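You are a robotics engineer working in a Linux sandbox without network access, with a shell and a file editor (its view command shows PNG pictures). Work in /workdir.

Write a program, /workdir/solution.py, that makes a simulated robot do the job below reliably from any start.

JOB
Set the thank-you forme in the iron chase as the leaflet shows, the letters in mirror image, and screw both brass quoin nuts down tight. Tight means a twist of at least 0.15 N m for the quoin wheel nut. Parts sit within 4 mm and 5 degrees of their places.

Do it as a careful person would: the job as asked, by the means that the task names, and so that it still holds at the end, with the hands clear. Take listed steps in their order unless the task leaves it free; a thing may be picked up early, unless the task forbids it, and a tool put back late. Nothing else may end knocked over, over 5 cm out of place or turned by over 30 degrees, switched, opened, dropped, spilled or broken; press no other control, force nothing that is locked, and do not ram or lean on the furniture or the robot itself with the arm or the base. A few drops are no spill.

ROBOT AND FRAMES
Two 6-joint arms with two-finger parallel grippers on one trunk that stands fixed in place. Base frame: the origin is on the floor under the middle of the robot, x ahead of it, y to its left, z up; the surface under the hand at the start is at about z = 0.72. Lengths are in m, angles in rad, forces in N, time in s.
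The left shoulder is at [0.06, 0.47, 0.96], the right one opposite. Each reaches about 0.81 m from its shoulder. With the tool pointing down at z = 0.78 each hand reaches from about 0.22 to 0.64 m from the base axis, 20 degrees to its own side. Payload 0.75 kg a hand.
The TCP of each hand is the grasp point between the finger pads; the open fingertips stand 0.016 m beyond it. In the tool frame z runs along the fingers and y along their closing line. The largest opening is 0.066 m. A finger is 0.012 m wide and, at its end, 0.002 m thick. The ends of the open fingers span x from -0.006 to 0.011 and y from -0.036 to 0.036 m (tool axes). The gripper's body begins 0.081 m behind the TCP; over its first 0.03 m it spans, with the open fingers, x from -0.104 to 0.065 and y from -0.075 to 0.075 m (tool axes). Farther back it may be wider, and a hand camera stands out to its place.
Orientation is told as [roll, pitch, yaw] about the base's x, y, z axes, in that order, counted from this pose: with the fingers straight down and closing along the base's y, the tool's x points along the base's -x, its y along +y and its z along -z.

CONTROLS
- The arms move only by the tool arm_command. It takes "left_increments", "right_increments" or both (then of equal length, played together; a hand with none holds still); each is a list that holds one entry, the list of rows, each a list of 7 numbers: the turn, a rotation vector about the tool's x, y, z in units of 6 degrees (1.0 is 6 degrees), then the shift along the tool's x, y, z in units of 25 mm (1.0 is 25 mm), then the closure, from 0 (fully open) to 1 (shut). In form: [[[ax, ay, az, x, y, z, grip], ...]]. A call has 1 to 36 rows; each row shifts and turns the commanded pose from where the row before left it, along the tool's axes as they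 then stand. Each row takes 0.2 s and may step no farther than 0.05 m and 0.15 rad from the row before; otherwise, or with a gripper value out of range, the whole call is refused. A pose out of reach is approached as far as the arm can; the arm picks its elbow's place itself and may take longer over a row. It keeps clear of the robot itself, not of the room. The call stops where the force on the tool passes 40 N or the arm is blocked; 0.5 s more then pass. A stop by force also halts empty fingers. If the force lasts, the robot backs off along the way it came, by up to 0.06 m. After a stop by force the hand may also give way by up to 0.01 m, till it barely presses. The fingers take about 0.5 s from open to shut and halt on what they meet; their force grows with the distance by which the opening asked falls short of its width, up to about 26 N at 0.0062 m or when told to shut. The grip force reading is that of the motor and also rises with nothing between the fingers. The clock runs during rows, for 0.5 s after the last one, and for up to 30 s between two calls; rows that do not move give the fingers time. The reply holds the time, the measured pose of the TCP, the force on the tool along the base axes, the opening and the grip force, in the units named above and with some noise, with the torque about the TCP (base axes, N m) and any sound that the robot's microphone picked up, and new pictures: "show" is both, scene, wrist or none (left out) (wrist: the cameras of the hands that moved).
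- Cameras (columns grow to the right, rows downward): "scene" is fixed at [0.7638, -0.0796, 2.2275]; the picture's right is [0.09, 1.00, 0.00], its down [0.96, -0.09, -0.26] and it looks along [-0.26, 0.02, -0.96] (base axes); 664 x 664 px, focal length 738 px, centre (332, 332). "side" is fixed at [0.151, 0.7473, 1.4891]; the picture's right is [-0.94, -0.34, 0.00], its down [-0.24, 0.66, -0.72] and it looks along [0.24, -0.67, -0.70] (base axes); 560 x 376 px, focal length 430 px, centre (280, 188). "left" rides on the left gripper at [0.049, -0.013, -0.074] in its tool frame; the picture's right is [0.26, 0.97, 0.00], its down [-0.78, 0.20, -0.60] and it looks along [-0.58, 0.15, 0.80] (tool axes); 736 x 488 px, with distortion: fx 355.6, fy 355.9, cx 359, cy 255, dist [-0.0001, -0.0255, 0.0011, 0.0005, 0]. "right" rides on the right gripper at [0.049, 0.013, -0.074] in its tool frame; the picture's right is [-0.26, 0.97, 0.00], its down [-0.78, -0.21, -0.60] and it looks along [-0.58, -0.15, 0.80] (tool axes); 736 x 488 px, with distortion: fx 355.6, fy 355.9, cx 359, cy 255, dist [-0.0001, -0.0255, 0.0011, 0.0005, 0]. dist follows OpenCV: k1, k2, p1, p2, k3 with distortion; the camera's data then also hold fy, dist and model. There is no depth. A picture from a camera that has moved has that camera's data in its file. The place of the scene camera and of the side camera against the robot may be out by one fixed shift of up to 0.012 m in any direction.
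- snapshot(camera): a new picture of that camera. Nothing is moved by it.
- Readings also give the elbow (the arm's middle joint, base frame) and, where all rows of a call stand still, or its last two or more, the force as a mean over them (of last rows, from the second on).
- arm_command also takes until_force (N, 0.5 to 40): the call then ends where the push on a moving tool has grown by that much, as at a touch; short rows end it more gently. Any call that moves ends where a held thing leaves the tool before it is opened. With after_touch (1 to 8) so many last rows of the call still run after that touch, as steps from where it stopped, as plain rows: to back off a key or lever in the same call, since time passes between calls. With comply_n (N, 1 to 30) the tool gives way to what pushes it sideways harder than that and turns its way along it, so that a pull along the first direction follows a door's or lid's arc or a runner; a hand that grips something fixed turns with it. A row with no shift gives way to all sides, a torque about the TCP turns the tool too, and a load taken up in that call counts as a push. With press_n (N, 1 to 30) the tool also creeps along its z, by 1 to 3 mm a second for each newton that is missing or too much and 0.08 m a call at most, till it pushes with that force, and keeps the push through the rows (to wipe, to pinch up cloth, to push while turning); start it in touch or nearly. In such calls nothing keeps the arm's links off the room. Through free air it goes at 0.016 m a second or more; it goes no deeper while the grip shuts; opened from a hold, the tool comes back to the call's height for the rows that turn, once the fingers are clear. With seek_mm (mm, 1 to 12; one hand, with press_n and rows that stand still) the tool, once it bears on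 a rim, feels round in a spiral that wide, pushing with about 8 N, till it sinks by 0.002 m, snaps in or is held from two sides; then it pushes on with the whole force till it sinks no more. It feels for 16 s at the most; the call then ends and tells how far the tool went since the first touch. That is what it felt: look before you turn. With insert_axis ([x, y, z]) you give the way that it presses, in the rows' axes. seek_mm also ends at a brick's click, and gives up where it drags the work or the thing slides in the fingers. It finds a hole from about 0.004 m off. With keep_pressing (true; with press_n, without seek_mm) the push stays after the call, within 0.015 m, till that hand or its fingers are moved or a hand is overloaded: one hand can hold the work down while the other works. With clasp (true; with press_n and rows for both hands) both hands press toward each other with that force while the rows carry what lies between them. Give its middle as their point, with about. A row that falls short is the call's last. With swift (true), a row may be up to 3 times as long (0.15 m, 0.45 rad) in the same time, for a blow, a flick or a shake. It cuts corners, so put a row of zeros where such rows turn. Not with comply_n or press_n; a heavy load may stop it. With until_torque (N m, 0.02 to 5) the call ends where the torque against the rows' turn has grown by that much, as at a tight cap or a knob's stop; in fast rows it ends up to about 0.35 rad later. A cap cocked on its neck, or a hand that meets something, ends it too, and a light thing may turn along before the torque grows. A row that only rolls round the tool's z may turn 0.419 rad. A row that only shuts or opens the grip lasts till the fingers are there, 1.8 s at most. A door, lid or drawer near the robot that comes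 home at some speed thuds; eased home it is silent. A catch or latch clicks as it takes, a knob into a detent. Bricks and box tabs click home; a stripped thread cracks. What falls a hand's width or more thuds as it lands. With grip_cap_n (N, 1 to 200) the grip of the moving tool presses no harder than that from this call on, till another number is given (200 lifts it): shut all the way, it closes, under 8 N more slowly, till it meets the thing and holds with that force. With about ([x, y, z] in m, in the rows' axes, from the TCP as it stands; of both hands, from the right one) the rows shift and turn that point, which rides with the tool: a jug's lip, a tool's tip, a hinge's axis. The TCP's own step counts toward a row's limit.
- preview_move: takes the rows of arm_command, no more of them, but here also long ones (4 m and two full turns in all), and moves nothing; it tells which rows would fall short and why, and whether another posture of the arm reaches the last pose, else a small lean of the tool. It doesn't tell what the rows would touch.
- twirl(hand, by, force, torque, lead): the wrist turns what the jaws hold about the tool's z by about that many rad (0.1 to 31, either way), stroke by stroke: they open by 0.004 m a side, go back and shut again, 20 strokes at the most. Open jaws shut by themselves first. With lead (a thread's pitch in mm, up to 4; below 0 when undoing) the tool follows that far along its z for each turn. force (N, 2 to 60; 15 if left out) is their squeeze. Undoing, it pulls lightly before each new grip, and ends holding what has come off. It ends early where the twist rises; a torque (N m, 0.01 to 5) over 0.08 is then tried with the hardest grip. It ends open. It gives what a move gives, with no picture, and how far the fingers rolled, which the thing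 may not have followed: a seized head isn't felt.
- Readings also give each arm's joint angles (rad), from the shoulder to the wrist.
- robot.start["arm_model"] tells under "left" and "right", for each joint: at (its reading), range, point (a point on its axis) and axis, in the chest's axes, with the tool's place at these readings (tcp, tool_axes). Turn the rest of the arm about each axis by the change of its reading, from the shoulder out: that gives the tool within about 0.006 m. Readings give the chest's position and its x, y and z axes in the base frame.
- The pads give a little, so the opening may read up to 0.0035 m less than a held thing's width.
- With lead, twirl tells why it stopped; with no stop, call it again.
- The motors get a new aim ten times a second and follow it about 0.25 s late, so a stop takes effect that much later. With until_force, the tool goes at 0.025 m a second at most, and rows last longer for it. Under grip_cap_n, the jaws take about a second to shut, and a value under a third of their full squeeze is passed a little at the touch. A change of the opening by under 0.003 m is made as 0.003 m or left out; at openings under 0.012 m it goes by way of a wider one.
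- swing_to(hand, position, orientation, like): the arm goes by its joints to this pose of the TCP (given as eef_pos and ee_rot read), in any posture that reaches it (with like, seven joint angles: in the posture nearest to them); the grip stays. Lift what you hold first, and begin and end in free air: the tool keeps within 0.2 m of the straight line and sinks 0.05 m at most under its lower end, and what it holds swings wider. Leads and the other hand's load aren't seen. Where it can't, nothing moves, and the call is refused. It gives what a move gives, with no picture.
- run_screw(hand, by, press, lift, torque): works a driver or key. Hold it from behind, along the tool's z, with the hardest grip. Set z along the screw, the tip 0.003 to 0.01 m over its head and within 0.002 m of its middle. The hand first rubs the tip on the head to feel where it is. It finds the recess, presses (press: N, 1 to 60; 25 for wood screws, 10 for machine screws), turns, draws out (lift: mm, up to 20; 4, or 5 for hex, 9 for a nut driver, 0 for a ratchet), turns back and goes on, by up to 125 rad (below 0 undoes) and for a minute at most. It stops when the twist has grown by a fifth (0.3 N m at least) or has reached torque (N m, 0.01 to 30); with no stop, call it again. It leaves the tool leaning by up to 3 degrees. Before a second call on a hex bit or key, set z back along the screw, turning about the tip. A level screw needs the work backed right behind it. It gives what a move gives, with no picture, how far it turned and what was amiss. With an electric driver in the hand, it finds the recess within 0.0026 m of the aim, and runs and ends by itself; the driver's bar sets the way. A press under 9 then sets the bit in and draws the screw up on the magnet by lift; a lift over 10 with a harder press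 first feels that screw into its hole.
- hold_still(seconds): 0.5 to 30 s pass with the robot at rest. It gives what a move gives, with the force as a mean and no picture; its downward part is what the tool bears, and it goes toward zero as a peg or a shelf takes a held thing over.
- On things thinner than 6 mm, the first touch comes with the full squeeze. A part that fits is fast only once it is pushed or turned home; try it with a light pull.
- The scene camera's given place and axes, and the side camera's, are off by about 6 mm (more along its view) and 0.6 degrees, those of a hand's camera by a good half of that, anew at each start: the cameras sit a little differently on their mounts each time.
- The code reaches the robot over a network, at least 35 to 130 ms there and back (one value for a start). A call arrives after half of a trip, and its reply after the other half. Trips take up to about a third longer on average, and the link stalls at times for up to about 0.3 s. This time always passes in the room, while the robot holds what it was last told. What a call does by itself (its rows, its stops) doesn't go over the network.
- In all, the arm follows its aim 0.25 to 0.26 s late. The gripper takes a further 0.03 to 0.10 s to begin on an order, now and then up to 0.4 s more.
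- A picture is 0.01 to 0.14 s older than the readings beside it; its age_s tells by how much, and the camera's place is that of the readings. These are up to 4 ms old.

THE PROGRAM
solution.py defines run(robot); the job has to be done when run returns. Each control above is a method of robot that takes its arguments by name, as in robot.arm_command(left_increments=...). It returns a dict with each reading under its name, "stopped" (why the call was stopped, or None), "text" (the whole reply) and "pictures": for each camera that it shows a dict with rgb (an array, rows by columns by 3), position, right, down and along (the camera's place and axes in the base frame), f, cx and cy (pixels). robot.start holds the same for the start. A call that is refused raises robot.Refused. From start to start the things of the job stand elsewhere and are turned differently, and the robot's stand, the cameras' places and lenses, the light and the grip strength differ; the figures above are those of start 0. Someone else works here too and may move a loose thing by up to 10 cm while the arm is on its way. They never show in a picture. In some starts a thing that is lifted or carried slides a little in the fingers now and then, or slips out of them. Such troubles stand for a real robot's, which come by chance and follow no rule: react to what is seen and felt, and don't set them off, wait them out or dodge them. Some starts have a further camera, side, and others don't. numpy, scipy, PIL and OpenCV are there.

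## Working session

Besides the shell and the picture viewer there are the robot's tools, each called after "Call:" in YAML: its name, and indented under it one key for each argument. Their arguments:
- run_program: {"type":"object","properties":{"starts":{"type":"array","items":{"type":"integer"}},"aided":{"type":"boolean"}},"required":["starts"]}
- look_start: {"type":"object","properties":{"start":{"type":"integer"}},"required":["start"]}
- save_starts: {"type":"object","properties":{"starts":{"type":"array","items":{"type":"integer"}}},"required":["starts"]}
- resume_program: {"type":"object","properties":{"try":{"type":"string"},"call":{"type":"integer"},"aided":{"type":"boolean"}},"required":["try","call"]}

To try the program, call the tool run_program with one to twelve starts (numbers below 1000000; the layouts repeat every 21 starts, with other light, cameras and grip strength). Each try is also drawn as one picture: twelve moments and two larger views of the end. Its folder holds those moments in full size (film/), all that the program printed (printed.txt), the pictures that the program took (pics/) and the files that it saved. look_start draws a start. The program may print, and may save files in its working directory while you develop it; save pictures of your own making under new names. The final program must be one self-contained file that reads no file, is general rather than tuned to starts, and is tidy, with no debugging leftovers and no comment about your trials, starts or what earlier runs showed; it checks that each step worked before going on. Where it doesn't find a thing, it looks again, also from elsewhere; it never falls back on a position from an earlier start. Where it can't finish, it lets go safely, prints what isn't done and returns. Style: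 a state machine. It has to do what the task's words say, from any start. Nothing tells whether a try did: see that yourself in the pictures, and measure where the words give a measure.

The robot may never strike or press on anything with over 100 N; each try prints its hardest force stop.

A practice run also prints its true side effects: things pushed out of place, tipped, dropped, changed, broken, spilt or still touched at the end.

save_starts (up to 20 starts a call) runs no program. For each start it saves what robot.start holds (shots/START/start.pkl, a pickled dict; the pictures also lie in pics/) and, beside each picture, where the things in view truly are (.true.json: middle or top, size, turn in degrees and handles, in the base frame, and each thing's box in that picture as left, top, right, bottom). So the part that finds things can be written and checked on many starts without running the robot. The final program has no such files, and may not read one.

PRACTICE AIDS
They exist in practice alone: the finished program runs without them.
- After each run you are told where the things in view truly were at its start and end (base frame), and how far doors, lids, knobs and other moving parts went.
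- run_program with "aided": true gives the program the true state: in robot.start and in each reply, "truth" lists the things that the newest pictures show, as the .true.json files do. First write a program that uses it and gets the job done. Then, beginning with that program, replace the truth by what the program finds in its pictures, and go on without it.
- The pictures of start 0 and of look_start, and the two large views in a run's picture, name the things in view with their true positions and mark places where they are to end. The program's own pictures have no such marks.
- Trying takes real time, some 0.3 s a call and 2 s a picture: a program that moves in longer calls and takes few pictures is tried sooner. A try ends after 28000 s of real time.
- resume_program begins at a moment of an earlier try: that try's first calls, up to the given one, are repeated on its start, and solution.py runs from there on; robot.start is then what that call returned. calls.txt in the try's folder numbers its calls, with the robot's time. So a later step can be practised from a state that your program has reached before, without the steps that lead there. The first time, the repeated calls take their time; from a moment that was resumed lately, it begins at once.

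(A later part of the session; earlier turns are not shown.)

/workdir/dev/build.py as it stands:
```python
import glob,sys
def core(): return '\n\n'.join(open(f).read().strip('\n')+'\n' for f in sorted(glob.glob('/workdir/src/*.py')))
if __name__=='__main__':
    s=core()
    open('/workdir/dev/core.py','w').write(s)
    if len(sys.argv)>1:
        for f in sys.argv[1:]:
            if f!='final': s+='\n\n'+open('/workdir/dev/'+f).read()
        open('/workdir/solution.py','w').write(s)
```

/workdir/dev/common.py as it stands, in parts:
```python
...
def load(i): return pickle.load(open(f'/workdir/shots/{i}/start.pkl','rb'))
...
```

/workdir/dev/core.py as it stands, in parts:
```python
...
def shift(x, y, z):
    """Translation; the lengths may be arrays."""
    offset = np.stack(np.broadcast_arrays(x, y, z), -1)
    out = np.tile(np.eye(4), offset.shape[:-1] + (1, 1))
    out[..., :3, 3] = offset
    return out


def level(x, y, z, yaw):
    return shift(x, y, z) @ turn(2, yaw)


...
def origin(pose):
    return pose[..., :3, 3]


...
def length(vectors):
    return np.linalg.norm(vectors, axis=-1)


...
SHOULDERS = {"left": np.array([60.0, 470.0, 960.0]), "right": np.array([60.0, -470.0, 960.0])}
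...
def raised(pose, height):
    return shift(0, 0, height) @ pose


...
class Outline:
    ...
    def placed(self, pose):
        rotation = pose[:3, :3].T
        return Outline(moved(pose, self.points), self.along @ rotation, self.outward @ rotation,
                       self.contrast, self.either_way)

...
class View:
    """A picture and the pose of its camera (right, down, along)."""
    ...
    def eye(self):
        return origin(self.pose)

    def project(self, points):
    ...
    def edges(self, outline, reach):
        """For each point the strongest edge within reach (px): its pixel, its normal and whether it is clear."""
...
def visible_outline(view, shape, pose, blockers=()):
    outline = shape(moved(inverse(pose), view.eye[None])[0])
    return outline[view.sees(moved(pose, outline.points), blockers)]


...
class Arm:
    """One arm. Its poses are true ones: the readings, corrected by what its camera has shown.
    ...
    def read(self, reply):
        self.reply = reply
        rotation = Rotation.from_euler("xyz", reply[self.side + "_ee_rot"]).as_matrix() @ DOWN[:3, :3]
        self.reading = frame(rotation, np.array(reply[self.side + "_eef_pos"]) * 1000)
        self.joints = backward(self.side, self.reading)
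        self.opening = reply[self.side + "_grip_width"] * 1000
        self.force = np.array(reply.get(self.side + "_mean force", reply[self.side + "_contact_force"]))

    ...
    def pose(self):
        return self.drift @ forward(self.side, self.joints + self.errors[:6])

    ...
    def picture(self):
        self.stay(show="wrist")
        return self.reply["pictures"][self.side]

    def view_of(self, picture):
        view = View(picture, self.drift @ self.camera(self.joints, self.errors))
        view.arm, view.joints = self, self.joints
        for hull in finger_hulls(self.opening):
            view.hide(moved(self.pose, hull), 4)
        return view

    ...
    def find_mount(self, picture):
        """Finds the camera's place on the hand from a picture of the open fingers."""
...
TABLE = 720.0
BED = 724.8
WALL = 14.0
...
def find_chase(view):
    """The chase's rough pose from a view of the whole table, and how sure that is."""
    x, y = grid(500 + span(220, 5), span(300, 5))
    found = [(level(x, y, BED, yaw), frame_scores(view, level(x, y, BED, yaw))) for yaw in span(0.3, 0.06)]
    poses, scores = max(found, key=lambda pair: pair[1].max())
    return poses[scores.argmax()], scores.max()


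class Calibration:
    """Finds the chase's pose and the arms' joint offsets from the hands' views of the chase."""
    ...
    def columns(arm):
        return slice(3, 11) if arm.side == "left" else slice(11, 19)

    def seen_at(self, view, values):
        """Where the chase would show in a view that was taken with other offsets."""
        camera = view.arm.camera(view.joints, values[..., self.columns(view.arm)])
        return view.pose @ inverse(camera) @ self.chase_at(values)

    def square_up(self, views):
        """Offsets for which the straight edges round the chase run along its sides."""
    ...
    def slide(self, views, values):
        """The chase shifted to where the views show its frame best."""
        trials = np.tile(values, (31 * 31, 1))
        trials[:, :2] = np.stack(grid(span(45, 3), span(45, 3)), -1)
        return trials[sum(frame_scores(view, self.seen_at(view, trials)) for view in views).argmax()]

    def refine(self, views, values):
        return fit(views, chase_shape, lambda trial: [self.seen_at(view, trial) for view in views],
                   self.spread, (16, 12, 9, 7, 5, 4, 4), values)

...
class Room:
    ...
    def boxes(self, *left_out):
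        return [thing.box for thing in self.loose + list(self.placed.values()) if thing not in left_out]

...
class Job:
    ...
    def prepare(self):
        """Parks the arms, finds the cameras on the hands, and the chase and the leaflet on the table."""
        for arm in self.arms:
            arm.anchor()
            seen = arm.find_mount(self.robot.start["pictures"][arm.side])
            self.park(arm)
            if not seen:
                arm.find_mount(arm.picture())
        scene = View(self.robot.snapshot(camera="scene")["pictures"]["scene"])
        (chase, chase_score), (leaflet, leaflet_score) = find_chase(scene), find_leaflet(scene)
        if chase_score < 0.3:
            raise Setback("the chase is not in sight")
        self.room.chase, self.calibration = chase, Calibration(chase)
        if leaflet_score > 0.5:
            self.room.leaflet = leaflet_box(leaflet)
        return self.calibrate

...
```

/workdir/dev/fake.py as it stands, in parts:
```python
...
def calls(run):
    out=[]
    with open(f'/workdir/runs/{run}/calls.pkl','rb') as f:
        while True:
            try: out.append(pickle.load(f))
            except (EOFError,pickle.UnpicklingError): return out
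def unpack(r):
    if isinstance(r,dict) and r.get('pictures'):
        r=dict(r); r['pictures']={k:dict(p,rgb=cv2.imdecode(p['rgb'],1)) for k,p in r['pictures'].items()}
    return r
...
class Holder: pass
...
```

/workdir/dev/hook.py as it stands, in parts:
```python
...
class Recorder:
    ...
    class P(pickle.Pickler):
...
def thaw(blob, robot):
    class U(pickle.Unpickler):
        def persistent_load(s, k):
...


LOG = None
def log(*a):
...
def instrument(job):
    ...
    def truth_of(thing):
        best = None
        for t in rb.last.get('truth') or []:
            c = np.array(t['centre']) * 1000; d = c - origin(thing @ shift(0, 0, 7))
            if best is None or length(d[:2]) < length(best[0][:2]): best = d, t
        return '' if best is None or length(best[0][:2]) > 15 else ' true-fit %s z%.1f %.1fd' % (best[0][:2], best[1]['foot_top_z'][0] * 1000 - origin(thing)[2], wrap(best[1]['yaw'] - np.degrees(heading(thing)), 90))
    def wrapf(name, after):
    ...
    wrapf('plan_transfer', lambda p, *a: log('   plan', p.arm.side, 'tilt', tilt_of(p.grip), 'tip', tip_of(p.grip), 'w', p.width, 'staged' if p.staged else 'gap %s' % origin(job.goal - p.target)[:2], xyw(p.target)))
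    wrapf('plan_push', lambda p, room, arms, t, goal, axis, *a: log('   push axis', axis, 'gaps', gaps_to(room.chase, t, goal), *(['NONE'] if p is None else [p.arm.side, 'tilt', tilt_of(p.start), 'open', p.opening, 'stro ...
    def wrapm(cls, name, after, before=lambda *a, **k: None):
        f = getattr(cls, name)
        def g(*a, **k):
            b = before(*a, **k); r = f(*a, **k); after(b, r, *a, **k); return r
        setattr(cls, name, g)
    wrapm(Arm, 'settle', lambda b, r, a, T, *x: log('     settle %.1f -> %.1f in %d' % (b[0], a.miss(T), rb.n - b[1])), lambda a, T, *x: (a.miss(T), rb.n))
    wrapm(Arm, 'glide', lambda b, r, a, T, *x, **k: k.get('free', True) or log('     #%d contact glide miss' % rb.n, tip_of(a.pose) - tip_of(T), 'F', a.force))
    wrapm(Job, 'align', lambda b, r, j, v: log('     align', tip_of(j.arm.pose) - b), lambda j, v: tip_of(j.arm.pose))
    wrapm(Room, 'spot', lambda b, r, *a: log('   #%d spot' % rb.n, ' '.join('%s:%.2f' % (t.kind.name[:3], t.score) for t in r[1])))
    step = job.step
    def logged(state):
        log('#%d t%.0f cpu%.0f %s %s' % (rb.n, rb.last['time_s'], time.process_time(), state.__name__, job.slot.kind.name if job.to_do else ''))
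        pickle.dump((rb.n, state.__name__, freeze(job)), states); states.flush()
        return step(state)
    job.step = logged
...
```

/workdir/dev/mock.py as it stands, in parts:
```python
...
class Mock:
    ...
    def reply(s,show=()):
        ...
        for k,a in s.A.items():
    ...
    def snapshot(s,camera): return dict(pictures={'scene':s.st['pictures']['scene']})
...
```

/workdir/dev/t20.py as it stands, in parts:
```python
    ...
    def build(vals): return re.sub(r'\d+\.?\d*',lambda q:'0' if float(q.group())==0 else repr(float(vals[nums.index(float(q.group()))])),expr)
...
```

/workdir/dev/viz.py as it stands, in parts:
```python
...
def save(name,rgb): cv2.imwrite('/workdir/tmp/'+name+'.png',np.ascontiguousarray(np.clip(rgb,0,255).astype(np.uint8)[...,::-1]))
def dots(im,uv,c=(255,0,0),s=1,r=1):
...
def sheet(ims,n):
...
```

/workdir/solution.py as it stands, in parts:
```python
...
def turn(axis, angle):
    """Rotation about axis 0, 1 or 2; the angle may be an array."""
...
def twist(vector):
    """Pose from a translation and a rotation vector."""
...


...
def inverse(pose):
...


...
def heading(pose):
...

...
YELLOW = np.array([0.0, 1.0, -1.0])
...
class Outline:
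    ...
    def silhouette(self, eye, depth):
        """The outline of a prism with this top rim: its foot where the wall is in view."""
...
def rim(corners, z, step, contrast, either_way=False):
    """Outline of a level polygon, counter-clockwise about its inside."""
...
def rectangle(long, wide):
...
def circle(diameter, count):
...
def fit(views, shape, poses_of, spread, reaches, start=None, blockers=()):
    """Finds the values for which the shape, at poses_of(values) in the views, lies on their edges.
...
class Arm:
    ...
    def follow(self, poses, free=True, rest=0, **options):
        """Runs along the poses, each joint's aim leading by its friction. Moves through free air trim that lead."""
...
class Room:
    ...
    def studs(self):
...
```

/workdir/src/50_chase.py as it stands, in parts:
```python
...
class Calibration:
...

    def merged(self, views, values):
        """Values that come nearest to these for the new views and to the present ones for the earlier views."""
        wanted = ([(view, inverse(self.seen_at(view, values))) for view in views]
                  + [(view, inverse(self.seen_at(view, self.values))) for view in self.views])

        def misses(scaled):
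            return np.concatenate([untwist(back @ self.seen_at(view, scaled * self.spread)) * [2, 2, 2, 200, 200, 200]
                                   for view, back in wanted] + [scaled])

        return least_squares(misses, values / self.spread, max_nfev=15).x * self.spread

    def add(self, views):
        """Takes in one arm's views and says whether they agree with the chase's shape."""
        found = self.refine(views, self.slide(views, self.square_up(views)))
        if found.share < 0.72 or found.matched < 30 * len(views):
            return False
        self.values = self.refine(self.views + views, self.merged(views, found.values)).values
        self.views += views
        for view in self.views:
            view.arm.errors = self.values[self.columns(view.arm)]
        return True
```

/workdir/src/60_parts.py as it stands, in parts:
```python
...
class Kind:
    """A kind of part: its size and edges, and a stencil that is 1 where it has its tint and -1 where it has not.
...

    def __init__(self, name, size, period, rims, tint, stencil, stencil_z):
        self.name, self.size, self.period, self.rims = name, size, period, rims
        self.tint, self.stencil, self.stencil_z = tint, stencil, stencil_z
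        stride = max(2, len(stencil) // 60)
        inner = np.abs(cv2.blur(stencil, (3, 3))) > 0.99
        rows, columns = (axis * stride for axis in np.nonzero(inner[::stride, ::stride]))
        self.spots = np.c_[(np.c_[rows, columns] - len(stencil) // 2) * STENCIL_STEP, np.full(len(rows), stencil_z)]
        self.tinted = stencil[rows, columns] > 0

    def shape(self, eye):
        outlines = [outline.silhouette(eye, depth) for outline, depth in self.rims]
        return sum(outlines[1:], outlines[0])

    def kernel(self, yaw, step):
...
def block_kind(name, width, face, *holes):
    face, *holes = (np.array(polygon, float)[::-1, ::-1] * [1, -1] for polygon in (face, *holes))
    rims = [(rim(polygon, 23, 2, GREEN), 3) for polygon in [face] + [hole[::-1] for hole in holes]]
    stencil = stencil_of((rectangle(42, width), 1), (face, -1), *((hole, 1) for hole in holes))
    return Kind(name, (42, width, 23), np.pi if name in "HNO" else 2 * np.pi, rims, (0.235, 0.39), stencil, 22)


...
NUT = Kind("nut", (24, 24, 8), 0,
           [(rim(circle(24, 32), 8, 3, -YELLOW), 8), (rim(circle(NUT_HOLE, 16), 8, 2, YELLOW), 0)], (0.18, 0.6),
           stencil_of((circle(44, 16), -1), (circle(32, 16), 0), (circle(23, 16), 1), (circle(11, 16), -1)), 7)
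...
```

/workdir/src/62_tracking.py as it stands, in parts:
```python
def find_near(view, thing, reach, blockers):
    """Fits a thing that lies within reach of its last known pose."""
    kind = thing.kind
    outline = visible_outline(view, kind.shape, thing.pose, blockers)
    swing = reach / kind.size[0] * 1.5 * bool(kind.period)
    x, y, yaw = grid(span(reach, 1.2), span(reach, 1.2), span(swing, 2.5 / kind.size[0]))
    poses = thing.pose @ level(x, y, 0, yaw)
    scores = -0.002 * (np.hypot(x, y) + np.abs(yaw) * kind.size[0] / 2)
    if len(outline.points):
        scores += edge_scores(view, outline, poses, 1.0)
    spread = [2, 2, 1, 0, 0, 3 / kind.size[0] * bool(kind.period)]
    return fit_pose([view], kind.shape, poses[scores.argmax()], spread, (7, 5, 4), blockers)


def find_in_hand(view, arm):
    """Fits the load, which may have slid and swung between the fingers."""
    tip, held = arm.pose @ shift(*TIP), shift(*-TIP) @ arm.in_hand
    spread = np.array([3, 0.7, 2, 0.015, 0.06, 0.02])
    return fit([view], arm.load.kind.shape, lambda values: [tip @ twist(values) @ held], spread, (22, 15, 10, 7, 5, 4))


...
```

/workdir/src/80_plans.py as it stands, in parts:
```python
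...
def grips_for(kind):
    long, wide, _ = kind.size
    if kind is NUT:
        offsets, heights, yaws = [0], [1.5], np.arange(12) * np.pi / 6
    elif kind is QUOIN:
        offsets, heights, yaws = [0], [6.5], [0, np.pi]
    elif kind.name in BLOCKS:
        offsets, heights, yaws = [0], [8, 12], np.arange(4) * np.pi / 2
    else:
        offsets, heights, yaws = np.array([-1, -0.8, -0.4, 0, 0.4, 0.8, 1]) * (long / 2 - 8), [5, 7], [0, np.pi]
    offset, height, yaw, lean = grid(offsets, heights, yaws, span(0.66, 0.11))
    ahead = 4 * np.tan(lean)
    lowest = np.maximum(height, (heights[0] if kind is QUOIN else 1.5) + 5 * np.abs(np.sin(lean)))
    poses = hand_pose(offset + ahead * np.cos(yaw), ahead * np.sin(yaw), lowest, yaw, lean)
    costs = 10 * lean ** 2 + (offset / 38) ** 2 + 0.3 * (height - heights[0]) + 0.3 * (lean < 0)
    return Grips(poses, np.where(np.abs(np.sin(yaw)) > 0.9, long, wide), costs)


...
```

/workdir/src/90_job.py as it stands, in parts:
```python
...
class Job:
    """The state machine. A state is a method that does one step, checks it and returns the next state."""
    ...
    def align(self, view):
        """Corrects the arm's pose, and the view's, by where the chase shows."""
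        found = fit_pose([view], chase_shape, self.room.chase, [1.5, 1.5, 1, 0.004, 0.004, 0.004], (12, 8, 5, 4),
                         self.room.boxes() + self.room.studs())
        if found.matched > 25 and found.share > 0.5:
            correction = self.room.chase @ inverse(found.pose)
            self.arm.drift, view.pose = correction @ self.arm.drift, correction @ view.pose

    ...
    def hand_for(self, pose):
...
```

View /workdir/runs/010_start0/film.png

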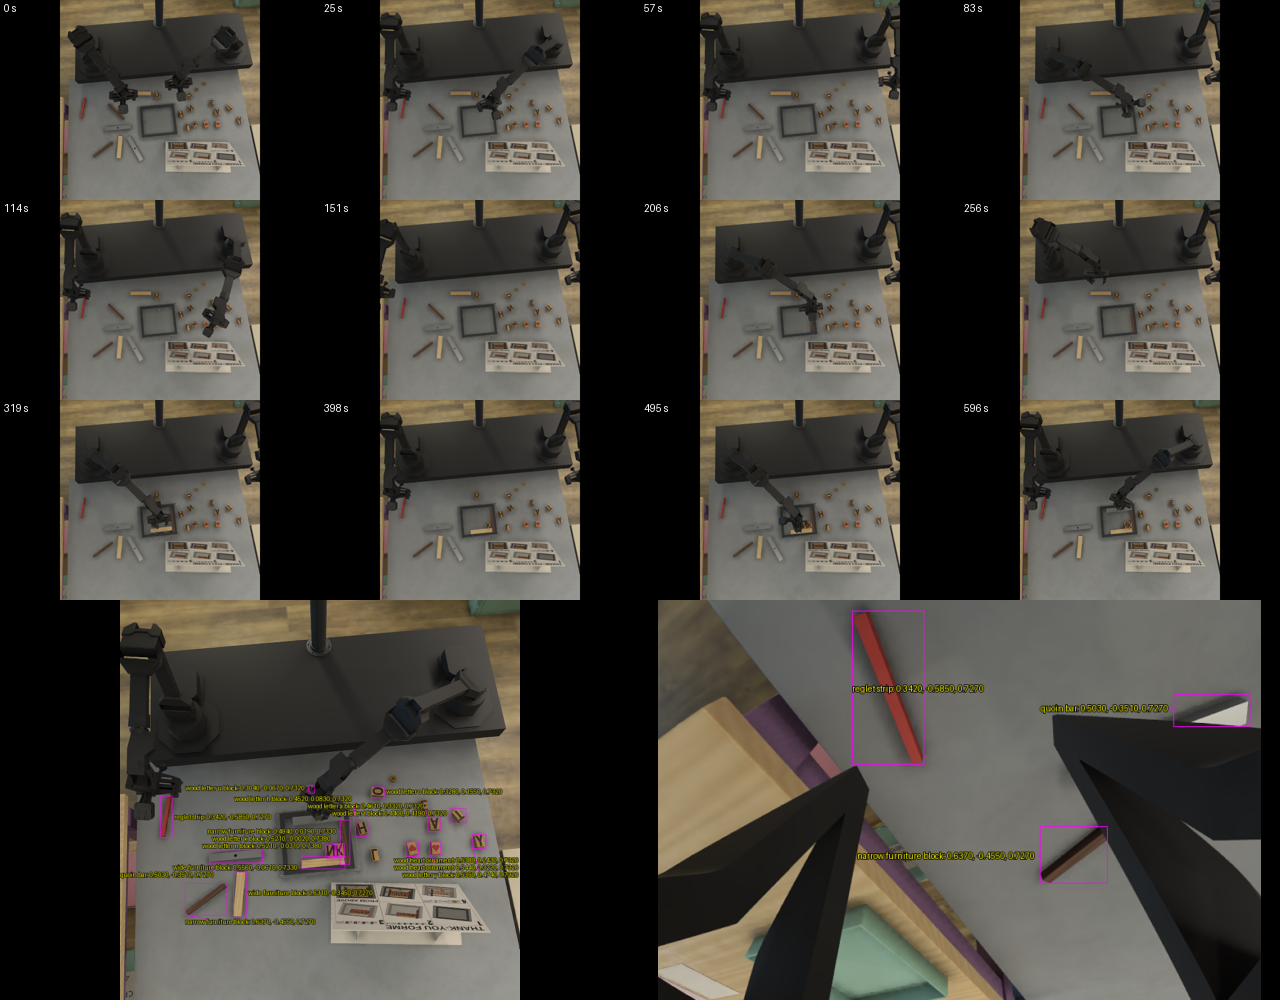

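```bash
cd /workdir; for s in 0 10; do grep -v -E "survey|choose|next_slot" runs/010_start$s/log.txt | cut -c1-150 | sed 's/ furniture//; s/true-fit/T/; s/contact glide/cg/' | sed -n '/grasp quoin/,$p'; done; grep -E "calibrate" runs/010_start10/log.txt; cd dev; python - <<'EOF'
from fake import *
cs=calls('010_start0')
for n in (135,191,240):
    print([(t['name'][:14],t['centre'],t['foot_top_z'],t['size']) for t in cs[n][2]['truth'] if t['foot_top_z'][0]>.722])
print(cs[-1][2]['text'][:600])
EOF
```

```text
#242 t512 cpu56 grasp quoin
   plan right tilt 13 tip [ 0.9 -0.   7.6] w 26 gap [0. 0.] 408.7 -62.0 733.3 90.3d
   #244 near quoin sh 1.00 n 129 moved [ 0.2 -0.  -1.1 -0.  -0.  -0. ] doubt [0.1 0.  0.3] 
     settle 5.4 -> 1.3 in 2
     settle 1.1 -> 1.1 in 0
   #251 in hand sh 0.75 n 79 [ 1.   0.   0.2 -0.1  0.4 -0. ] open 25.7 
#251 t527 cpu56 carry quoin
#252 t531 cpu56 seat_quoin quoin
   #253 in hand sh 0.81 n 88 [-0.6 -0.  -0.1  0.2  0.3  0. ] open 25.7 
     align [ 0.2  0.  -0.2]
     settle 4.3 -> 2.8 in 8
     #263 cg miss [-0.2 -0.3 -1.2] F [-6.1 -7.7  3.5]
     align [-0.  0. -0.]
   #267 near quoin sh 1.00 n 115 moved [ 0.6  0.3 -0.1 -0.   0.   0. ] doubt [0.2 0.  0.3] 
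#267 t550 cpu57 inspect nut
   #270 spot nut:0.91 E:0.57
#270 t558 cpu58 grasp nut
   plan left tilt 13 tip [-0.8  0.4  2.6] w 24 gap [0. 0.] 408.7 -62.0 742.8 -179.7d
   #272 near nut sh 0.88 n 42 moved [ 0.4 -0.  -2.5 -0.  -0.  -0. ] doubt [0.2 0.1 0.7] 
     settle 1.8 -> 1.1 in 3
     settle 1.7 -> 1.2 in 3
   #283 in hand sh 0.78 n 28 [-0.3  0.1 -0.2  0.  -2.3 -0. ] open 22.9 
#283 t576 cpu58 carry nut
#285 t585 cpu58 start_nut nut
   #286 in hand sh 0.83 n 29 [ 0.1 -0.1 -0.3 -0.1  0.  -0. ] open 22.9 
     align [0.4 0.  0.1]
     settle 2.3 -> 1.1 in 8
     #296 cg miss [-0.2  0.1  2. ] F [-12.9  21.3   9.6]
#294 t644 cpu64 grasp quoin
   plan right tilt 25 tip [1.9 0.  8.6] w 26 gap [0. 0.] 454.6 -110.0 733.3 89.8d
   #296 near quoin sh 0.97 n 111 moved [ 0.2  0.4 -1.2  0.   0.  -0.1] doubt [0.2 0.  0.2] 
     settle 1.1 -> 1.1 in 0
     settle 1.2 -> 1.2 in 0
   #301 in hand sh 0.61 n 64 [-0.4 -0.1  0.8 -0.2 -0.2  0.3] open 25.6 
#301 t659 cpu64 carry quoin
#302 t663 cpu64 seat_quoin quoin
   #303 in hand sh 0.87 n 90 [ 0.3  0.2 -0.8 -0.3 -1.1 -0.1] open 25.6 
     align [ 0.7 -0.1  0.4]
     settle 1.2 -> 1.0 in 8
     #313 cg miss [ 0.7 -0.7 -0.6] F [-5.8 -5.2  2.8]
     align [-0.2 -0.  -0.3]
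   #317 near quoin sh 0.95 n 94 moved [-1.1  0.4  0.9 -0.  -0.  -0.1] doubt [0.3 0.1 0.3] 
#317 t681 cpu65 inspect nut
   #320 spot nut:0.92 hea:0.82 L:0.72 A:0.69 nut:0.68
#320 t691 cpu66 grasp nut
   plan left tilt 0 tip [0.  0.  1.5] w 24 staged 263.0 -80.0 720.0 -0.0d
   #322 near nut sh 0.88 n 42 moved [-0.1  0.2 -2.5 -0.   0.   0. ] doubt [0.2 0.1 0.6] 
     settle 0.5 -> 0.5 in 0
     settle 3.5 -> 1.2 in 3
   #330 in hand sh 1.00 n 37 [-0.3  0.2 -0.3  0.3  0.2  0. ] open 22.3 
#330 t707 cpu67 carry nut
#331 t711 cpu67 stage nut
   #332 in hand sh 1.00 n 37 [-0.   0.   0.   0.2 -0.1 -0. ] open 22.3 
     settle 0.5 -> 0.5 in 0
#335 t718 cpu67 inspect nut
   #338 spot nut:0.91 U:0.74 O:0.59
#338 t728 cpu68 grasp nut
   plan right tilt 0 tip [0.  0.  1.5] w 24 gap [0. 0.] 454.6 -110.0 742.8 -0.2d
   #340 near nut sh 0.85 n 41 moved [ 0.2  0.5 -2.2 -0.   0.  -0. ] doubt [0.2 0.2 0.6] 
     settle 1.1 -> 1.1 in 0
     settle 1.8 -> 0.9 in 1
   #346 in hand sh 1.00 n 37 [ 0.  -0.2 -0.9 -0.  -1.1 -0. ] open 22.3 
#346 t743 cpu68 carry nut
#347 t746 cpu68 start_nut nut
   #348 in hand sh 0.81 n 30 [-0.9 -0.2  1.3  0.1 -1.4  0. ] open 22.3 
     align [0.4 0.3 0.3]
     settle 0.8 -> 0.4 in 2
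     #352 cg miss [-0.3 -0.4  1.8] F [-3.3 -3.9  8.4]
#5 t9 cpu6 calibrate narrow furniture
!! #19 calibrate: the views of the chase do not agree
#19 t48 cpu7 calibrate narrow furniture
!! #33 calibrate: the views of the chase do not agree
#33 t83 cpu9 calibrate narrow furniture
!! #63 calibrate: the views of the chase do not agree
#63 t162 cpu12 calibrate narrow furniture
[('wide furniture', [0.545, -0.062, 0.733], [0.726, 0.74], [0.144, 0.027, 0.014]), ('narrow furnitu', [0.494, 0.019, 0.733], [0.726, 0.74], [0.016, 0.15, 0.014])]
[('wood letter k ', [0.521, -0.002, 0.738], [0.726, 0.749], [0.027, 0.042, 0.023]), ('wide furniture', [0.556, -0.061, 0.733], [0.726, 0.74], [0.144, 0.027, 0.014]), ('narrow furnitu', [0.494, 0.019, 0.733], [0.726, 0.74], [0.016, 0.15, 0.014])]
[('wood letter n ', [0.521, -0.031, 0.738], [0.726, 0.749], [0.03, 0.042, 0.023]), ('wood letter k ', [0.521, -0.002, 0.738], [0.726, 0.749], [0.027, 0.042, 0.023]), ('wide furniture', [0.556, -0.061, 0.733], [0.726, 0.74], [0.144, 0.027, 0.014]), ('narrow furnitu', [0.494, 0.019, 0.733], [0.726, 0.74], [0.016, 0.15, 0.014])]
time_s: 596.3
left_eef_pos: [0.4006, -0.0587, 0.7634]
left_ee_rot: [-0.032, 0.262, 2.571]
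left_contact_force: [-12.9, 21.3, 9.6]
left_ft_torque: [-0.2, 0.0, 0.01]
left_grip_width: 0.0225
left_gripper_force: 25.9
left_joint angles: [1.045, 1.122, 0.0, 0.719, -0.166, 1.086, -2.604]
left_elbow: [0.209, 0.214, 1.0358]
right_eef_pos: [0.3328, -0.5142, 0.9498]
right_ee_rot: [0.021, 0.025, -0.159]
right_contact_force: [1.3, -0.2, -0.8]
right_ft_torque: [0.01, -0.03, -0.02]
right_grip_width: 0.0657
right_gripper_force: 0.0
right_joint angles: [-0.175, -0.18, 0.0, 2.15, 0.021, 1.197, -0.024]
right_elbo
```

```bash
cd /workdir; sed -i 's/^BED = 724.8/BED = 726.0/' src/50_chase.py; cd dev; python build.py; export OMP_NUM_THREADS=1 OPENBLAS_NUM_THREADS=1; cat > replay.py <<'EOF'
"""Helpers to look into a recorded try."""
from fake import *
import core,viz,io,zlib,sys
src=open('/workdir/dev/hook.py').read(); exec(src[:src.index('LOG = None')],core.__dict__)
np.set_printoptions(precision=1,suppress=True,linewidth=200)
class Try:
    def __init__(s,run):
        s.run=run; s.cs=calls(run); s.states=[]
        with open(f'/workdir/runs/{run}/states.pkl','rb') as f:
            while True:
                try: s.states.append(pickle.load(f))
                except EOFError: break
    def job(s,n,after=False):
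        """The job as it entered the state in which call n was made (or the next state)."""
        k=max(i for i,x in enumerate(s.states) if x[0]<n)+after
        r=Holder(); r.start=unpack(s.cs[0][2]); r.Refused=Exception; return core.thaw(s.states[k][2],r)[0]
    def view(s,n,job=None):
        job=job or s.job(n); rep=unpack(s.cs[n][2]); side=list(rep['pictures'])[0]; a=[x for x in job.arms if x.side==side][0]
        a.read(rep); a.drift=np.eye(4); job.arm=a; return job,a.view_of(rep['pictures'][side])
    def blob(s,n,name=None):
        import base64
        x=[x for x in s.states if x[0]==n and name in (None,x[1])][-1]; return x[1],base64.b64encode(x[2]).decode()
def edges_pic(v,shape,pose,blockers=(),reach=4,im=None,s=1):
    im=viz.pic(v,s) if im is None else im; o=visible_outline(v,shape,pose,blockers).placed(pose)
    if len(o.points):
        px,nr,ok=v.edges(o,reach); p=v.project(o.points); good=ok&(length(px-p)<1.4); viz.dots(im,p[good],(0,255,0),s,1); viz.dots(im,p[~good],(255,0,0),s,1)
    return im
EOF
cat > t25.py <<'EOF'
from replay import *
T=Try('010_start0'); U=Try('010_start10'); ims=[]
j,v=T.view(169); ims.append(edges_pic(v,chase_shape,raised(j.room.chase,0),j.room.boxes()))
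j,v=T.view(208); a=j.arm; ims.append(edges_pic(v,a.load.kind.shape,a.pose@a.in_hand))
j,v=U.view(348); a=j.arm; ims.append(edges_pic(v,a.load.kind.shape,a.pose@a.in_hand))
j,v=U.view(303); a=j.arm; ims.append(edges_pic(v,a.load.kind.shape,a.pose@a.in_hand))
viz.save('a',viz.sheet(ims,2))
EOF
python t25.py
```

```text
(no output)
```

View /workdir/tmp/a.png

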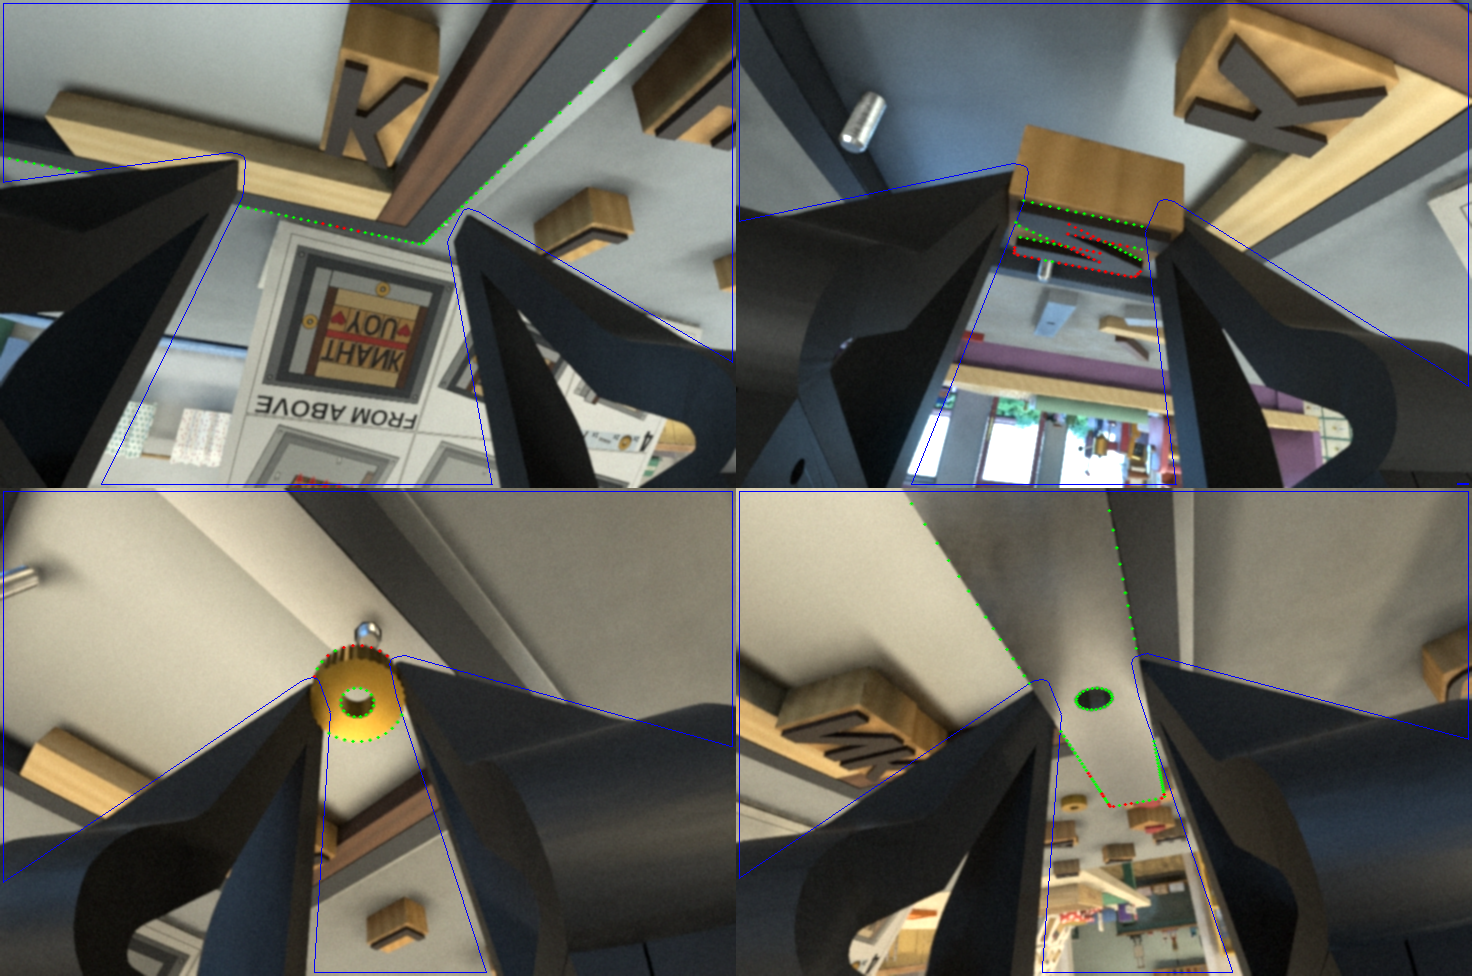

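```bash
cd /workdir/dev; export OMP_NUM_THREADS=1 OPENBLAS_NUM_THREADS=1; cat > t26.py <<'EOF'
from replay import *
U=Try('010_start10'); T=Try('010_start0')
ims=[]
for R,n in ((U,322),(U,340),(T,272),(U,330),(T,286)):
    j,v=R.view(n); a=j.arm; P=a.pose@a.in_hand if a.load else j.thing.pose
    if n==330: P=a.pose@R.job(n,True).arms[0].in_hand
    c=v.project(origin(P@shift(0,0,4))).astype(int); im=np.clip(unpack(R.cs[n][2])['pictures'][a.side]['rgb']*1.3,0,255).astype(np.uint8)
    ims.append(cv2.resize(im[c[1]-60:c[1]+60,c[0]-60:c[0]+60],None,fx=2.5,fy=2.5,interpolation=cv2.INTER_CUBIC))
viz.save('a',viz.sheet(ims,5))
# calibration
r=Holder(); r.start=unpack(U.cs[0][2]); A={s:Arm(r,s) for s in SHOULDERS}
for s,a in A.items(): print(a.find_mount(r.start['pictures'][s]))
scene=[View(unpack(c[2])['pictures']['scene']) for c in U.cs if c[0]=='snapshot'][0]; rough=find_chase(scene)[0]; print(origin(rough),origin(U.job(200).room.chase),[a.errors*1000 for a in U.job(200).arms])
ims=[]
for lo,hi in ((5,19),(19,33),(33,47),(47,63),(63,78)):
    V=[]
    for n in range(lo+1,hi+1):
        rep=unpack(U.cs[n][2])
        if rep.get('pictures'): s=list(rep['pictures'])[0]; A[s].read(rep); V.append(A[s].view_of(rep['pictures'][s]))
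    C=Calibration(rough); q=C.square_up(V); sl=C.slide(V,q); f=C.refine(V,sl); print(lo,s,len(V),round(f.share,2),f.matched,f.values[:2],f.values[C.columns(A[s])]*1000,'sq',q[C.columns(A[s])]*1000,sl[:2])
    if lo==5: ims=[cv2.resize(edges_pic(v,chase_shape,C.seen_at(v,f.values)),None,fx=.5,fy=.5,interpolation=cv2.INTER_AREA) for v in V]
viz.save('b',viz.sheet(ims,4))
EOF
python t26.py
```

```text
True
True
[ 535. -135.  726.] [ 529.5 -123.2  724.8] [array([-22.8,   9.6,  -0.1,  70.6, -12.2,  39.7,   1. ,  -1.8]), array([ 13.1,   4.1,  -2.9, -25.4,  -4.1,   2.9,  -0.9,  -2.8])]
5 left 7 0.96 949 [ 2.5 19.2] [ -9.2   4.5   4.9  73.  -11.4  41.4   2.4  -2. ] sq [ -3.7   2.9   2.9  77.7 -10.   47.5   1.7  -1. ] [ 0. 27.]
19 left 7 0.94 866 [ 1.2 19.1] [-10.4   3.2   7.   72.5 -10.2  37.7   1.   -2.6] sq [-3.5  2.4  2.4 77.5 -9.2 48.2  1.  -2.5] [ 0. 30.]
33 left 7 0.97 971 [ 2.7 18.4] [ -8.9   7.1   1.6  70.8 -12.3  42.    1.   -1.9] sq [ -1.1   3.6   3.6  75.6 -12.4  55.2  -0.4  -0.5] [ 6. 30.]
47 right 7 1.0 821 [-2.5  5.6] [  2.1   0.3  -0.2 -26.7  -1.3  -5.8  -0.7  -2.1] sq [  1.6  -0.4  -0.4 -26.4  -3.6  -9.4  -1.9  -1.3] [-3.  3.]
63 right 7 1.0 863 [-2.4  6.9] [  3.3  -0.5   1.9 -25.7  -5.1  -1.8  -1.1  -2.6] sq [ -0.7   0.2   0.2 -25.5  -4.7 -15.3  -1.   -1.4] [-3.  3.]
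```

View /workdir/tmp/a.png

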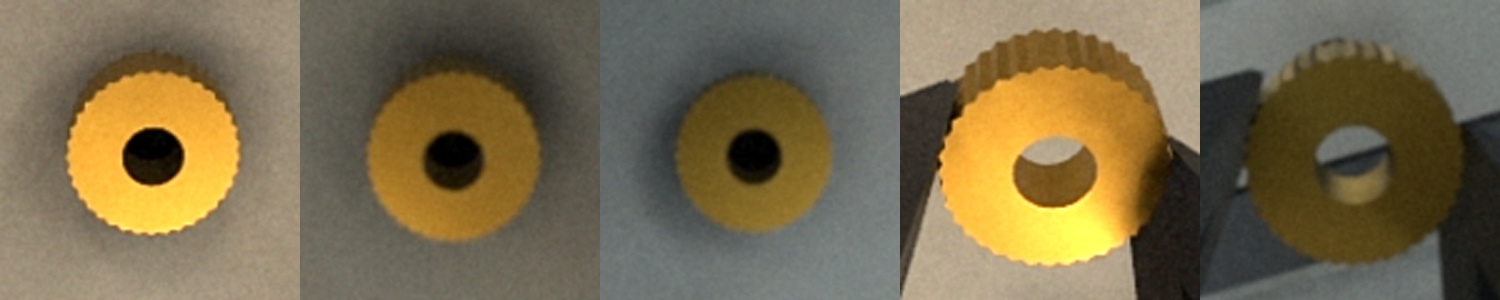

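View /workdir/tmp/b.png

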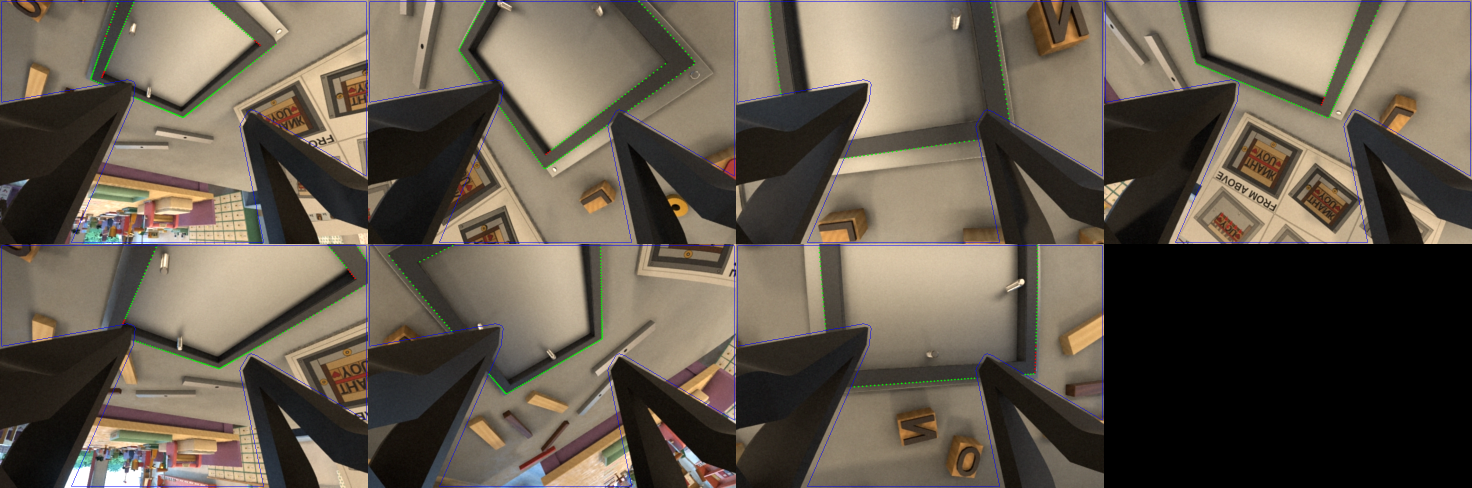

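```bash
cd /workdir/dev; export OMP_NUM_THREADS=1 OPENBLAS_NUM_THREADS=1; cat > t27.py <<'EOF'
from replay import *
import time
def sets(run):
    U=calls(run); r=Holder(); r.start=unpack(U[0][2]); A={s:Arm(r,s) for s in SHOULDERS}
    for s,a in A.items(): a.find_mount(r.start['pictures'][s])
    scene=[View(unpack(c[2])['pictures']['scene']) for c in U if c[0]=='snapshot'][0]; rough=find_chase(scene)[0]
    end=[int(l.split()[0][1:]) for l in open(f'/workdir/runs/{run}/log.txt') if ' survey ' in l][0]; V=[]
    for n in range(5,end+1):
        rep=unpack(U[n][2])
        if U[n][0]=='arm_command' and rep.get('pictures'):
            s=list(rep['pictures'])[0]; A[s].read(rep); V.append(A[s].view_of(rep['pictures'][s]))
            if len(V)==7: yield rough,V; V=[]
def test(run):
    rs=np.random.default_rng(0); out=[]
    for rough,V in sets(run):
        o=[]; t0=time.time()
        for k in range(5):
            C=Calibration(rough@level(*rs.normal(size=2)*6,rs.normal()*1.5,rs.normal()*.01)); f=C.first_fit(V) if hasattr(C,'first_fit') else C.refine(V,C.slide(V,C.square_up(V))); o.append('%.2f'%f.share)
        out.append(f'{run} {V[0].arm.side} '+' '.join(o)+' %.1fs'%((time.time()-t0)/5))
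    return '\n'.join(out)
if __name__=='__main__':
    from multiprocessing import Pool
    for s in Pool(2).imap(test,sys.argv[1:]): print(s,flush=True)
EOF
python t27.py 010_start0 010_start10
```

```text
010_start0 left 0.99 0.99 0.99 0.99 0.99 0.9s
010_start0 right 0.99 0.99 0.98 0.99 0.99 1.0s
010_start10 left 0.96 0.96 0.55 0.59 0.96 0.9s
010_start10 left 0.94 0.94 0.95 0.94 0.94 1.0s
010_start10 left 0.95 0.95 0.96 0.96 0.71 0.9s
010_start10 right 1.00 1.00 1.00 1.00 1.00 1.0s
010_start10 right 1.00 1.00 1.00 1.00 1.00 1.0s
```

```bash
cd /workdir; python - <<'EOF'
p='/workdir/src/50_chase.py'; s=open(p).read()
s=s.replace('''    def merged(self, views, values):''','''    def first_fit(self, views):
        """The best fit to these views alone, begun from several places."""
        guess, best = self.slide(views, self.square_up(views)), None
        for offset in sorted(itertools.product((0, -6, 6), repeat=2), key=length):
            found = self.refine(views, guess + np.r_[offset, np.zeros(len(guess) - 2)])
            best = found if best is None or found.share > best.share else best
            if best.share > 0.92:
                break
        return best

    def merged(self, views, values):''')
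s=s.replace("""        found = self.refine(views, self.slide(views, self.square_up(views)))
        if found.share < 0.72 or""","""        found = self.first_fit(views)
        if found.share < 0.8 or""")
open(p,'w').write(s)

p='/workdir/src/60_parts.py'; s=open(p).read()
s=s.replace('''    def __init__(self, name, size, period, rims, tint, stencil, stencil_z):
        self.name, self.size, self.period, self.rims = name, size, period, rims
''','''    def __init__(self, name, size, period, rims, tint, stencil, stencil_z, body=()):
        self.name, self.size, self.period, self.rims, self.body = name, size, period, rims, list(body)
''')
s=s.replace('''    def shape(self, eye):
        outlines = [outline.silhouette(eye, depth) for outline, depth in self.rims]
        return sum(outlines[1:], outlines[0])
''','''    def shape(self, eye, whole=False):
        """The edges that show from the eye; whole, also those that need a bare background."""
        outlines = [outline.silhouette(eye, depth) for outline, depth in self.rims + self.body * whole]
        return sum(outlines[1:], outlines[0])
''')
s=s.replace('''    return Kind(name, (42, width, 23), np.pi if name in "HNO" else 2 * np.pi, rims, (0.235, 0.39), stencil, 22)''',
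'''    return Kind(name, (42, width, 23), np.pi if name in "HNO" else 2 * np.pi, rims, (0.235, 0.39), stencil, 22,
                [(rim(rectangle(42, width), 20, 2, -YELLOW), 20)])''')
s=s.replace("rim(circle(24, 32), 8, 3, -YELLOW), 8)","rim(circle(23.6, 32), 8, 3, -YELLOW), 8)")
open(p,'w').write(s)
p='/workdir/src/62_tracking.py'; s=open(p).read()
s=s.replace("    spread = [2, 2, 1, 0, 0, 3","    spread = [2, 2, 0.2, 0, 0, 3")
s=s.replace("""    spread = np.array([3, 0.7, 2, 0.015, 0.06, 0.02])
    return fit([view], arm.load.kind.shape, lambda values: [tip @ twist(values) @ held], spread, (22, 15, 10, 7, 5, 4))
""","""    return fit([view], lambda eye: arm.load.kind.shape(eye, whole=True), lambda values: [tip @ twist(values) @ held],
               np.array([2, 0.7, 1.2, 0.015, 0.04, 0.02]), (22, 15, 10, 7, 5, 4))
""")
open(p,'w').write(s)
p='/workdir/src/80_plans.py'; s=open(p).read()
s=s.replace("    costs = 10 * lean ** 2 + (offset / 38) ** 2 + 0.3 * (height - heights[0]) + 0.3 * (lean < 0)","    costs = 10 * lean ** 2 + (offset / 38) ** 2 + 0.3 * (height - heights[0]) + (0.3 + 8 * lean ** 2) * (lean < 0)")
open(p,'w').write(s)
p='/workdir/src/90_job.py'; s=open(p).read()
s=s.replace("""[1.5, 1.5, 1, 0.004, 0.004, 0.004], (12, 8, 5, 4),
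                         self.room.boxes() + self.room.studs())
        if found.matched > 25 and found.share > 0.5:""","""[1, 1, 0.6, 0.003, 0.003, 0.003], (6, 5, 4),
                         self.room.boxes() + self.room.studs())
        if found.matched > 25 and found.share > 0.5 and length(found.values[:3]) < 2.5:""")
open(p,'w').write(s)
EOF
cd dev; python build.py; export OMP_NUM_THREADS=1 OPENBLAS_NUM_THREADS=1; python t27.py 010_start10
cat > resume.py <<'EOF'
"""resume.py RUN STATECALL [STATE] extra.py...: builds a solution that goes on from a recorded state."""
from replay import *
import build
T=Try(sys.argv[1]); rest=sys.argv[3:]; name=rest.pop(0) if rest and not rest[0].endswith('.py') else None
n=int(sys.argv[2]); x=[x for x in T.states if x[0]==n and name in (None,x[1])][0]
import base64
open('/workdir/solution.py','w').write(build.core()+'\n\n'+open('hook.py').read()+'\nRESUME = %r\n'%((x[1],base64.b64encode(x[2]).decode()),)+''.join('\n'+open(f).read() for f in rest)); print(x[1])
EOF
cat > x1.py <<'EOF'
def say(job, tag):
    a = job.arm; P = a.pose
    print(tag, 'nut', origin(inverse(job.room.chase) @ P @ a.in_hand), 'yaw %.2f' % heading(P), 'F', a.force, 'T', a.reply[a.side + '_ft_torque'], 'open %.1f' % a.opening, [l for l in a.reply['text'].split('\n') if not l.startswith(('left_', 'right_', 'chest', 'time', 'truth', 'elbow'))][:3])
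def end(job):
    a = job.arm; rb = job.robot
    say(job, 'start')
    H = job.hand_for(job.plan.target); c = origin(job.plan.target)
    a.follow(np.array([shift(*c) @ turn(2, -t) @ shift(*-c) @ H for t in np.linspace(0, 1.0, 10)]), free=False); say(job, 'own 1 rad')
    for k in range(4):
        a.read(rb.twirl(hand=a.side, by=4.0, force=15, torque=0.25, lead=1.25)); say(job, 'twirl')
        if k in (0, 3): rb.snapshot(camera=a.side)
Job.end = end
EOF
python resume.py 010_start10 352 x1.py; sed -i 's/^BED = 726.0/BED = 724.8/' ../solution.py
```

```text
010_start10 left 0.96 0.96 0.96 0.96 0.96 1.3s
010_start10 left 0.94 0.94 0.95 0.94 0.94 0.9s
010_start10 left 0.95 0.95 0.96 0.96 0.96 1.1s
010_start10 right 1.00 1.00 1.00 1.00 1.00 0.8s
010_start10 right 1.00 1.00 1.00 1.00 1.00 0.8s
end
```

Call:
resume_program:
  try: "010_start10"
  call: 352
  aided: true

```text
start 10: the program ran to its end; ended at 916 s after 7 calls; force stops 0; side effects: fm quoin1 is still touched; fm chase is still touched; picture: runs/011_start10/film.png
truly, at the start (base frame, m): wood letter o block middle [0.326, -0.151, 0.732], turned -106.0 degrees; wood letter t block middle [0.371, 0.271, 0.732], turned -116.0 degrees; wood heart ornament middle [0.456, 0.096, 0.732], turned 86.0 degrees; wood letter n block middle [0.372, -0.093, 0.732], turned -174.0 degrees; wood letter u block middle [0.271, 0.002, 0.732], turned 27.0 degrees; wood letter k block middle [0.357, 0.113, 0.732], turned 179.0 degrees; wood letter a block middle [0.565, 0.185, 0.732], turned -109.0 degrees; wood heart ornament middle [0.46, 0.186, 0.732], turned 35.0 degrees; wood letter h block middle [0.617, 0.389, 0.732], turned -104.0 degrees; wood letter y block middle [0.523, 0.336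, 0.732], turned -116.0 degrees; wide furniture block middle [0.333, -0.353, 0.727], turned -97.0 degrees; wide furniture block middle [0.487, -0.371, 0.727], turned -66.0 degrees; narrow furniture block middle [0.396, -0.392, 0.727], turned -179.0 degrees; narrow furniture block middle [0.451, -0.575, 0.727], turned 130.0 degrees; reglet strip middle [0.358, -0.662, 0.727], turned 175.0 degrees; quoin bar middle [0.63, -0.472, 0.727], turned 34.0 degrees
truly, at the end (base frame, m): wood letter o block middle [0.326, -0.151, 0.732], turned -106.0 degrees; wood letter t block middle [0.371, 0.271, 0.732], turned -116.0 degrees; wood heart ornament middle [0.456, 0.096, 0.732], turned 86.0 degrees; wood letter n block middle [0.569, -0.081, 0.738], turned 90.0 degrees; wood letter u block middle [0.271, 0.002, 0.732], turned 27.0 degrees; wood letter k block middle [0.571, -0.052, 0.738], turned -90.0 degrees; wood letter a block middle [0.565, 0.185, 0.732], turned -109.0 degrees; wood heart ornament middle [0.46, 0.186, 0.732], turned 35.0 degrees; wood letter h block middle [0.617, 0.389, 0.732], turned -104.0 degrees; wood letter y block middle [0.523, 0.336, 0.732], turned -116.0 degrees; wide furniture block middle [0.606, -0.111, 0.733], turned -90.0 degrees; wide furniture block middle [0.487, -0.371, 0.727], turned -66.0 degrees; narrow furniture block middle [0.544, -0.031, 0.733], turned 90.0 degrees; narrow furniture block middle [0.451, -0.575, 0.727], turned 130.0 degrees; reglet strip middle [0.358, -0.662, 0.727], turned 175.0 degrees; quoin bar middle [0.63, -0.472, 0.727], turned 34.0 degrees
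start nut [-75.3  12.6  19.8] yaw 1.04 F [-3.3 -3.9  8.4] T [-0.22, 0.29, -0.04] open 22.3 ["right joints allow a turn about the tool's z of: [3.316, -2.618]"]
own 1 rad nut [-75.5  12.5  19.6] yaw 0.05 F [ 1.7  1.7 -2. ] T [0.02, -0.02, 0.09] open 22.3 ["right joints allow a turn about the tool's z of: [2.269, -3.665]"]
twirl nut [-77.   14.5  10.8] yaw -2.03 F [ 0.2  0.3 -1.4] T [0.13, -0.2, 0.02] open 65.9 ['stopped: the force on the tool changed by as much as was asked; the commanded pose is now the measured one', 'fingers rolled: 1.92', 'strokes: 2']
twirl nut [-79.9  14.1  12.8] yaw -0.46 F [1.4 1.3 0.4] T [0.26, -0.27, -0.02] open 65.5 ['stopped: the force on the tool changed by as much as was asked; the commanded pose is now the measured one', 'fingers rolled: 0.0', 'strokes: 0']
twirl nut [-84.9  15.    0.9] yaw -1.21 F [-2.8 -1.7  4.9] T [-0.17, 0.18, -0.01] open 50.3 ['fingers rolled: 2.601', 'strokes: 5', 'stopped: the grip shut on nothing']
twirl nut [-84.8  14.2   0.8] yaw -1.23 F [-4.3 -2.5  6. ] T [0.18, -0.33, -0.18] open 49.4 ['fingers rolled: 0.0', 'strokes: 0', 'stopped: the jaws are shut, and hold nothing']
```

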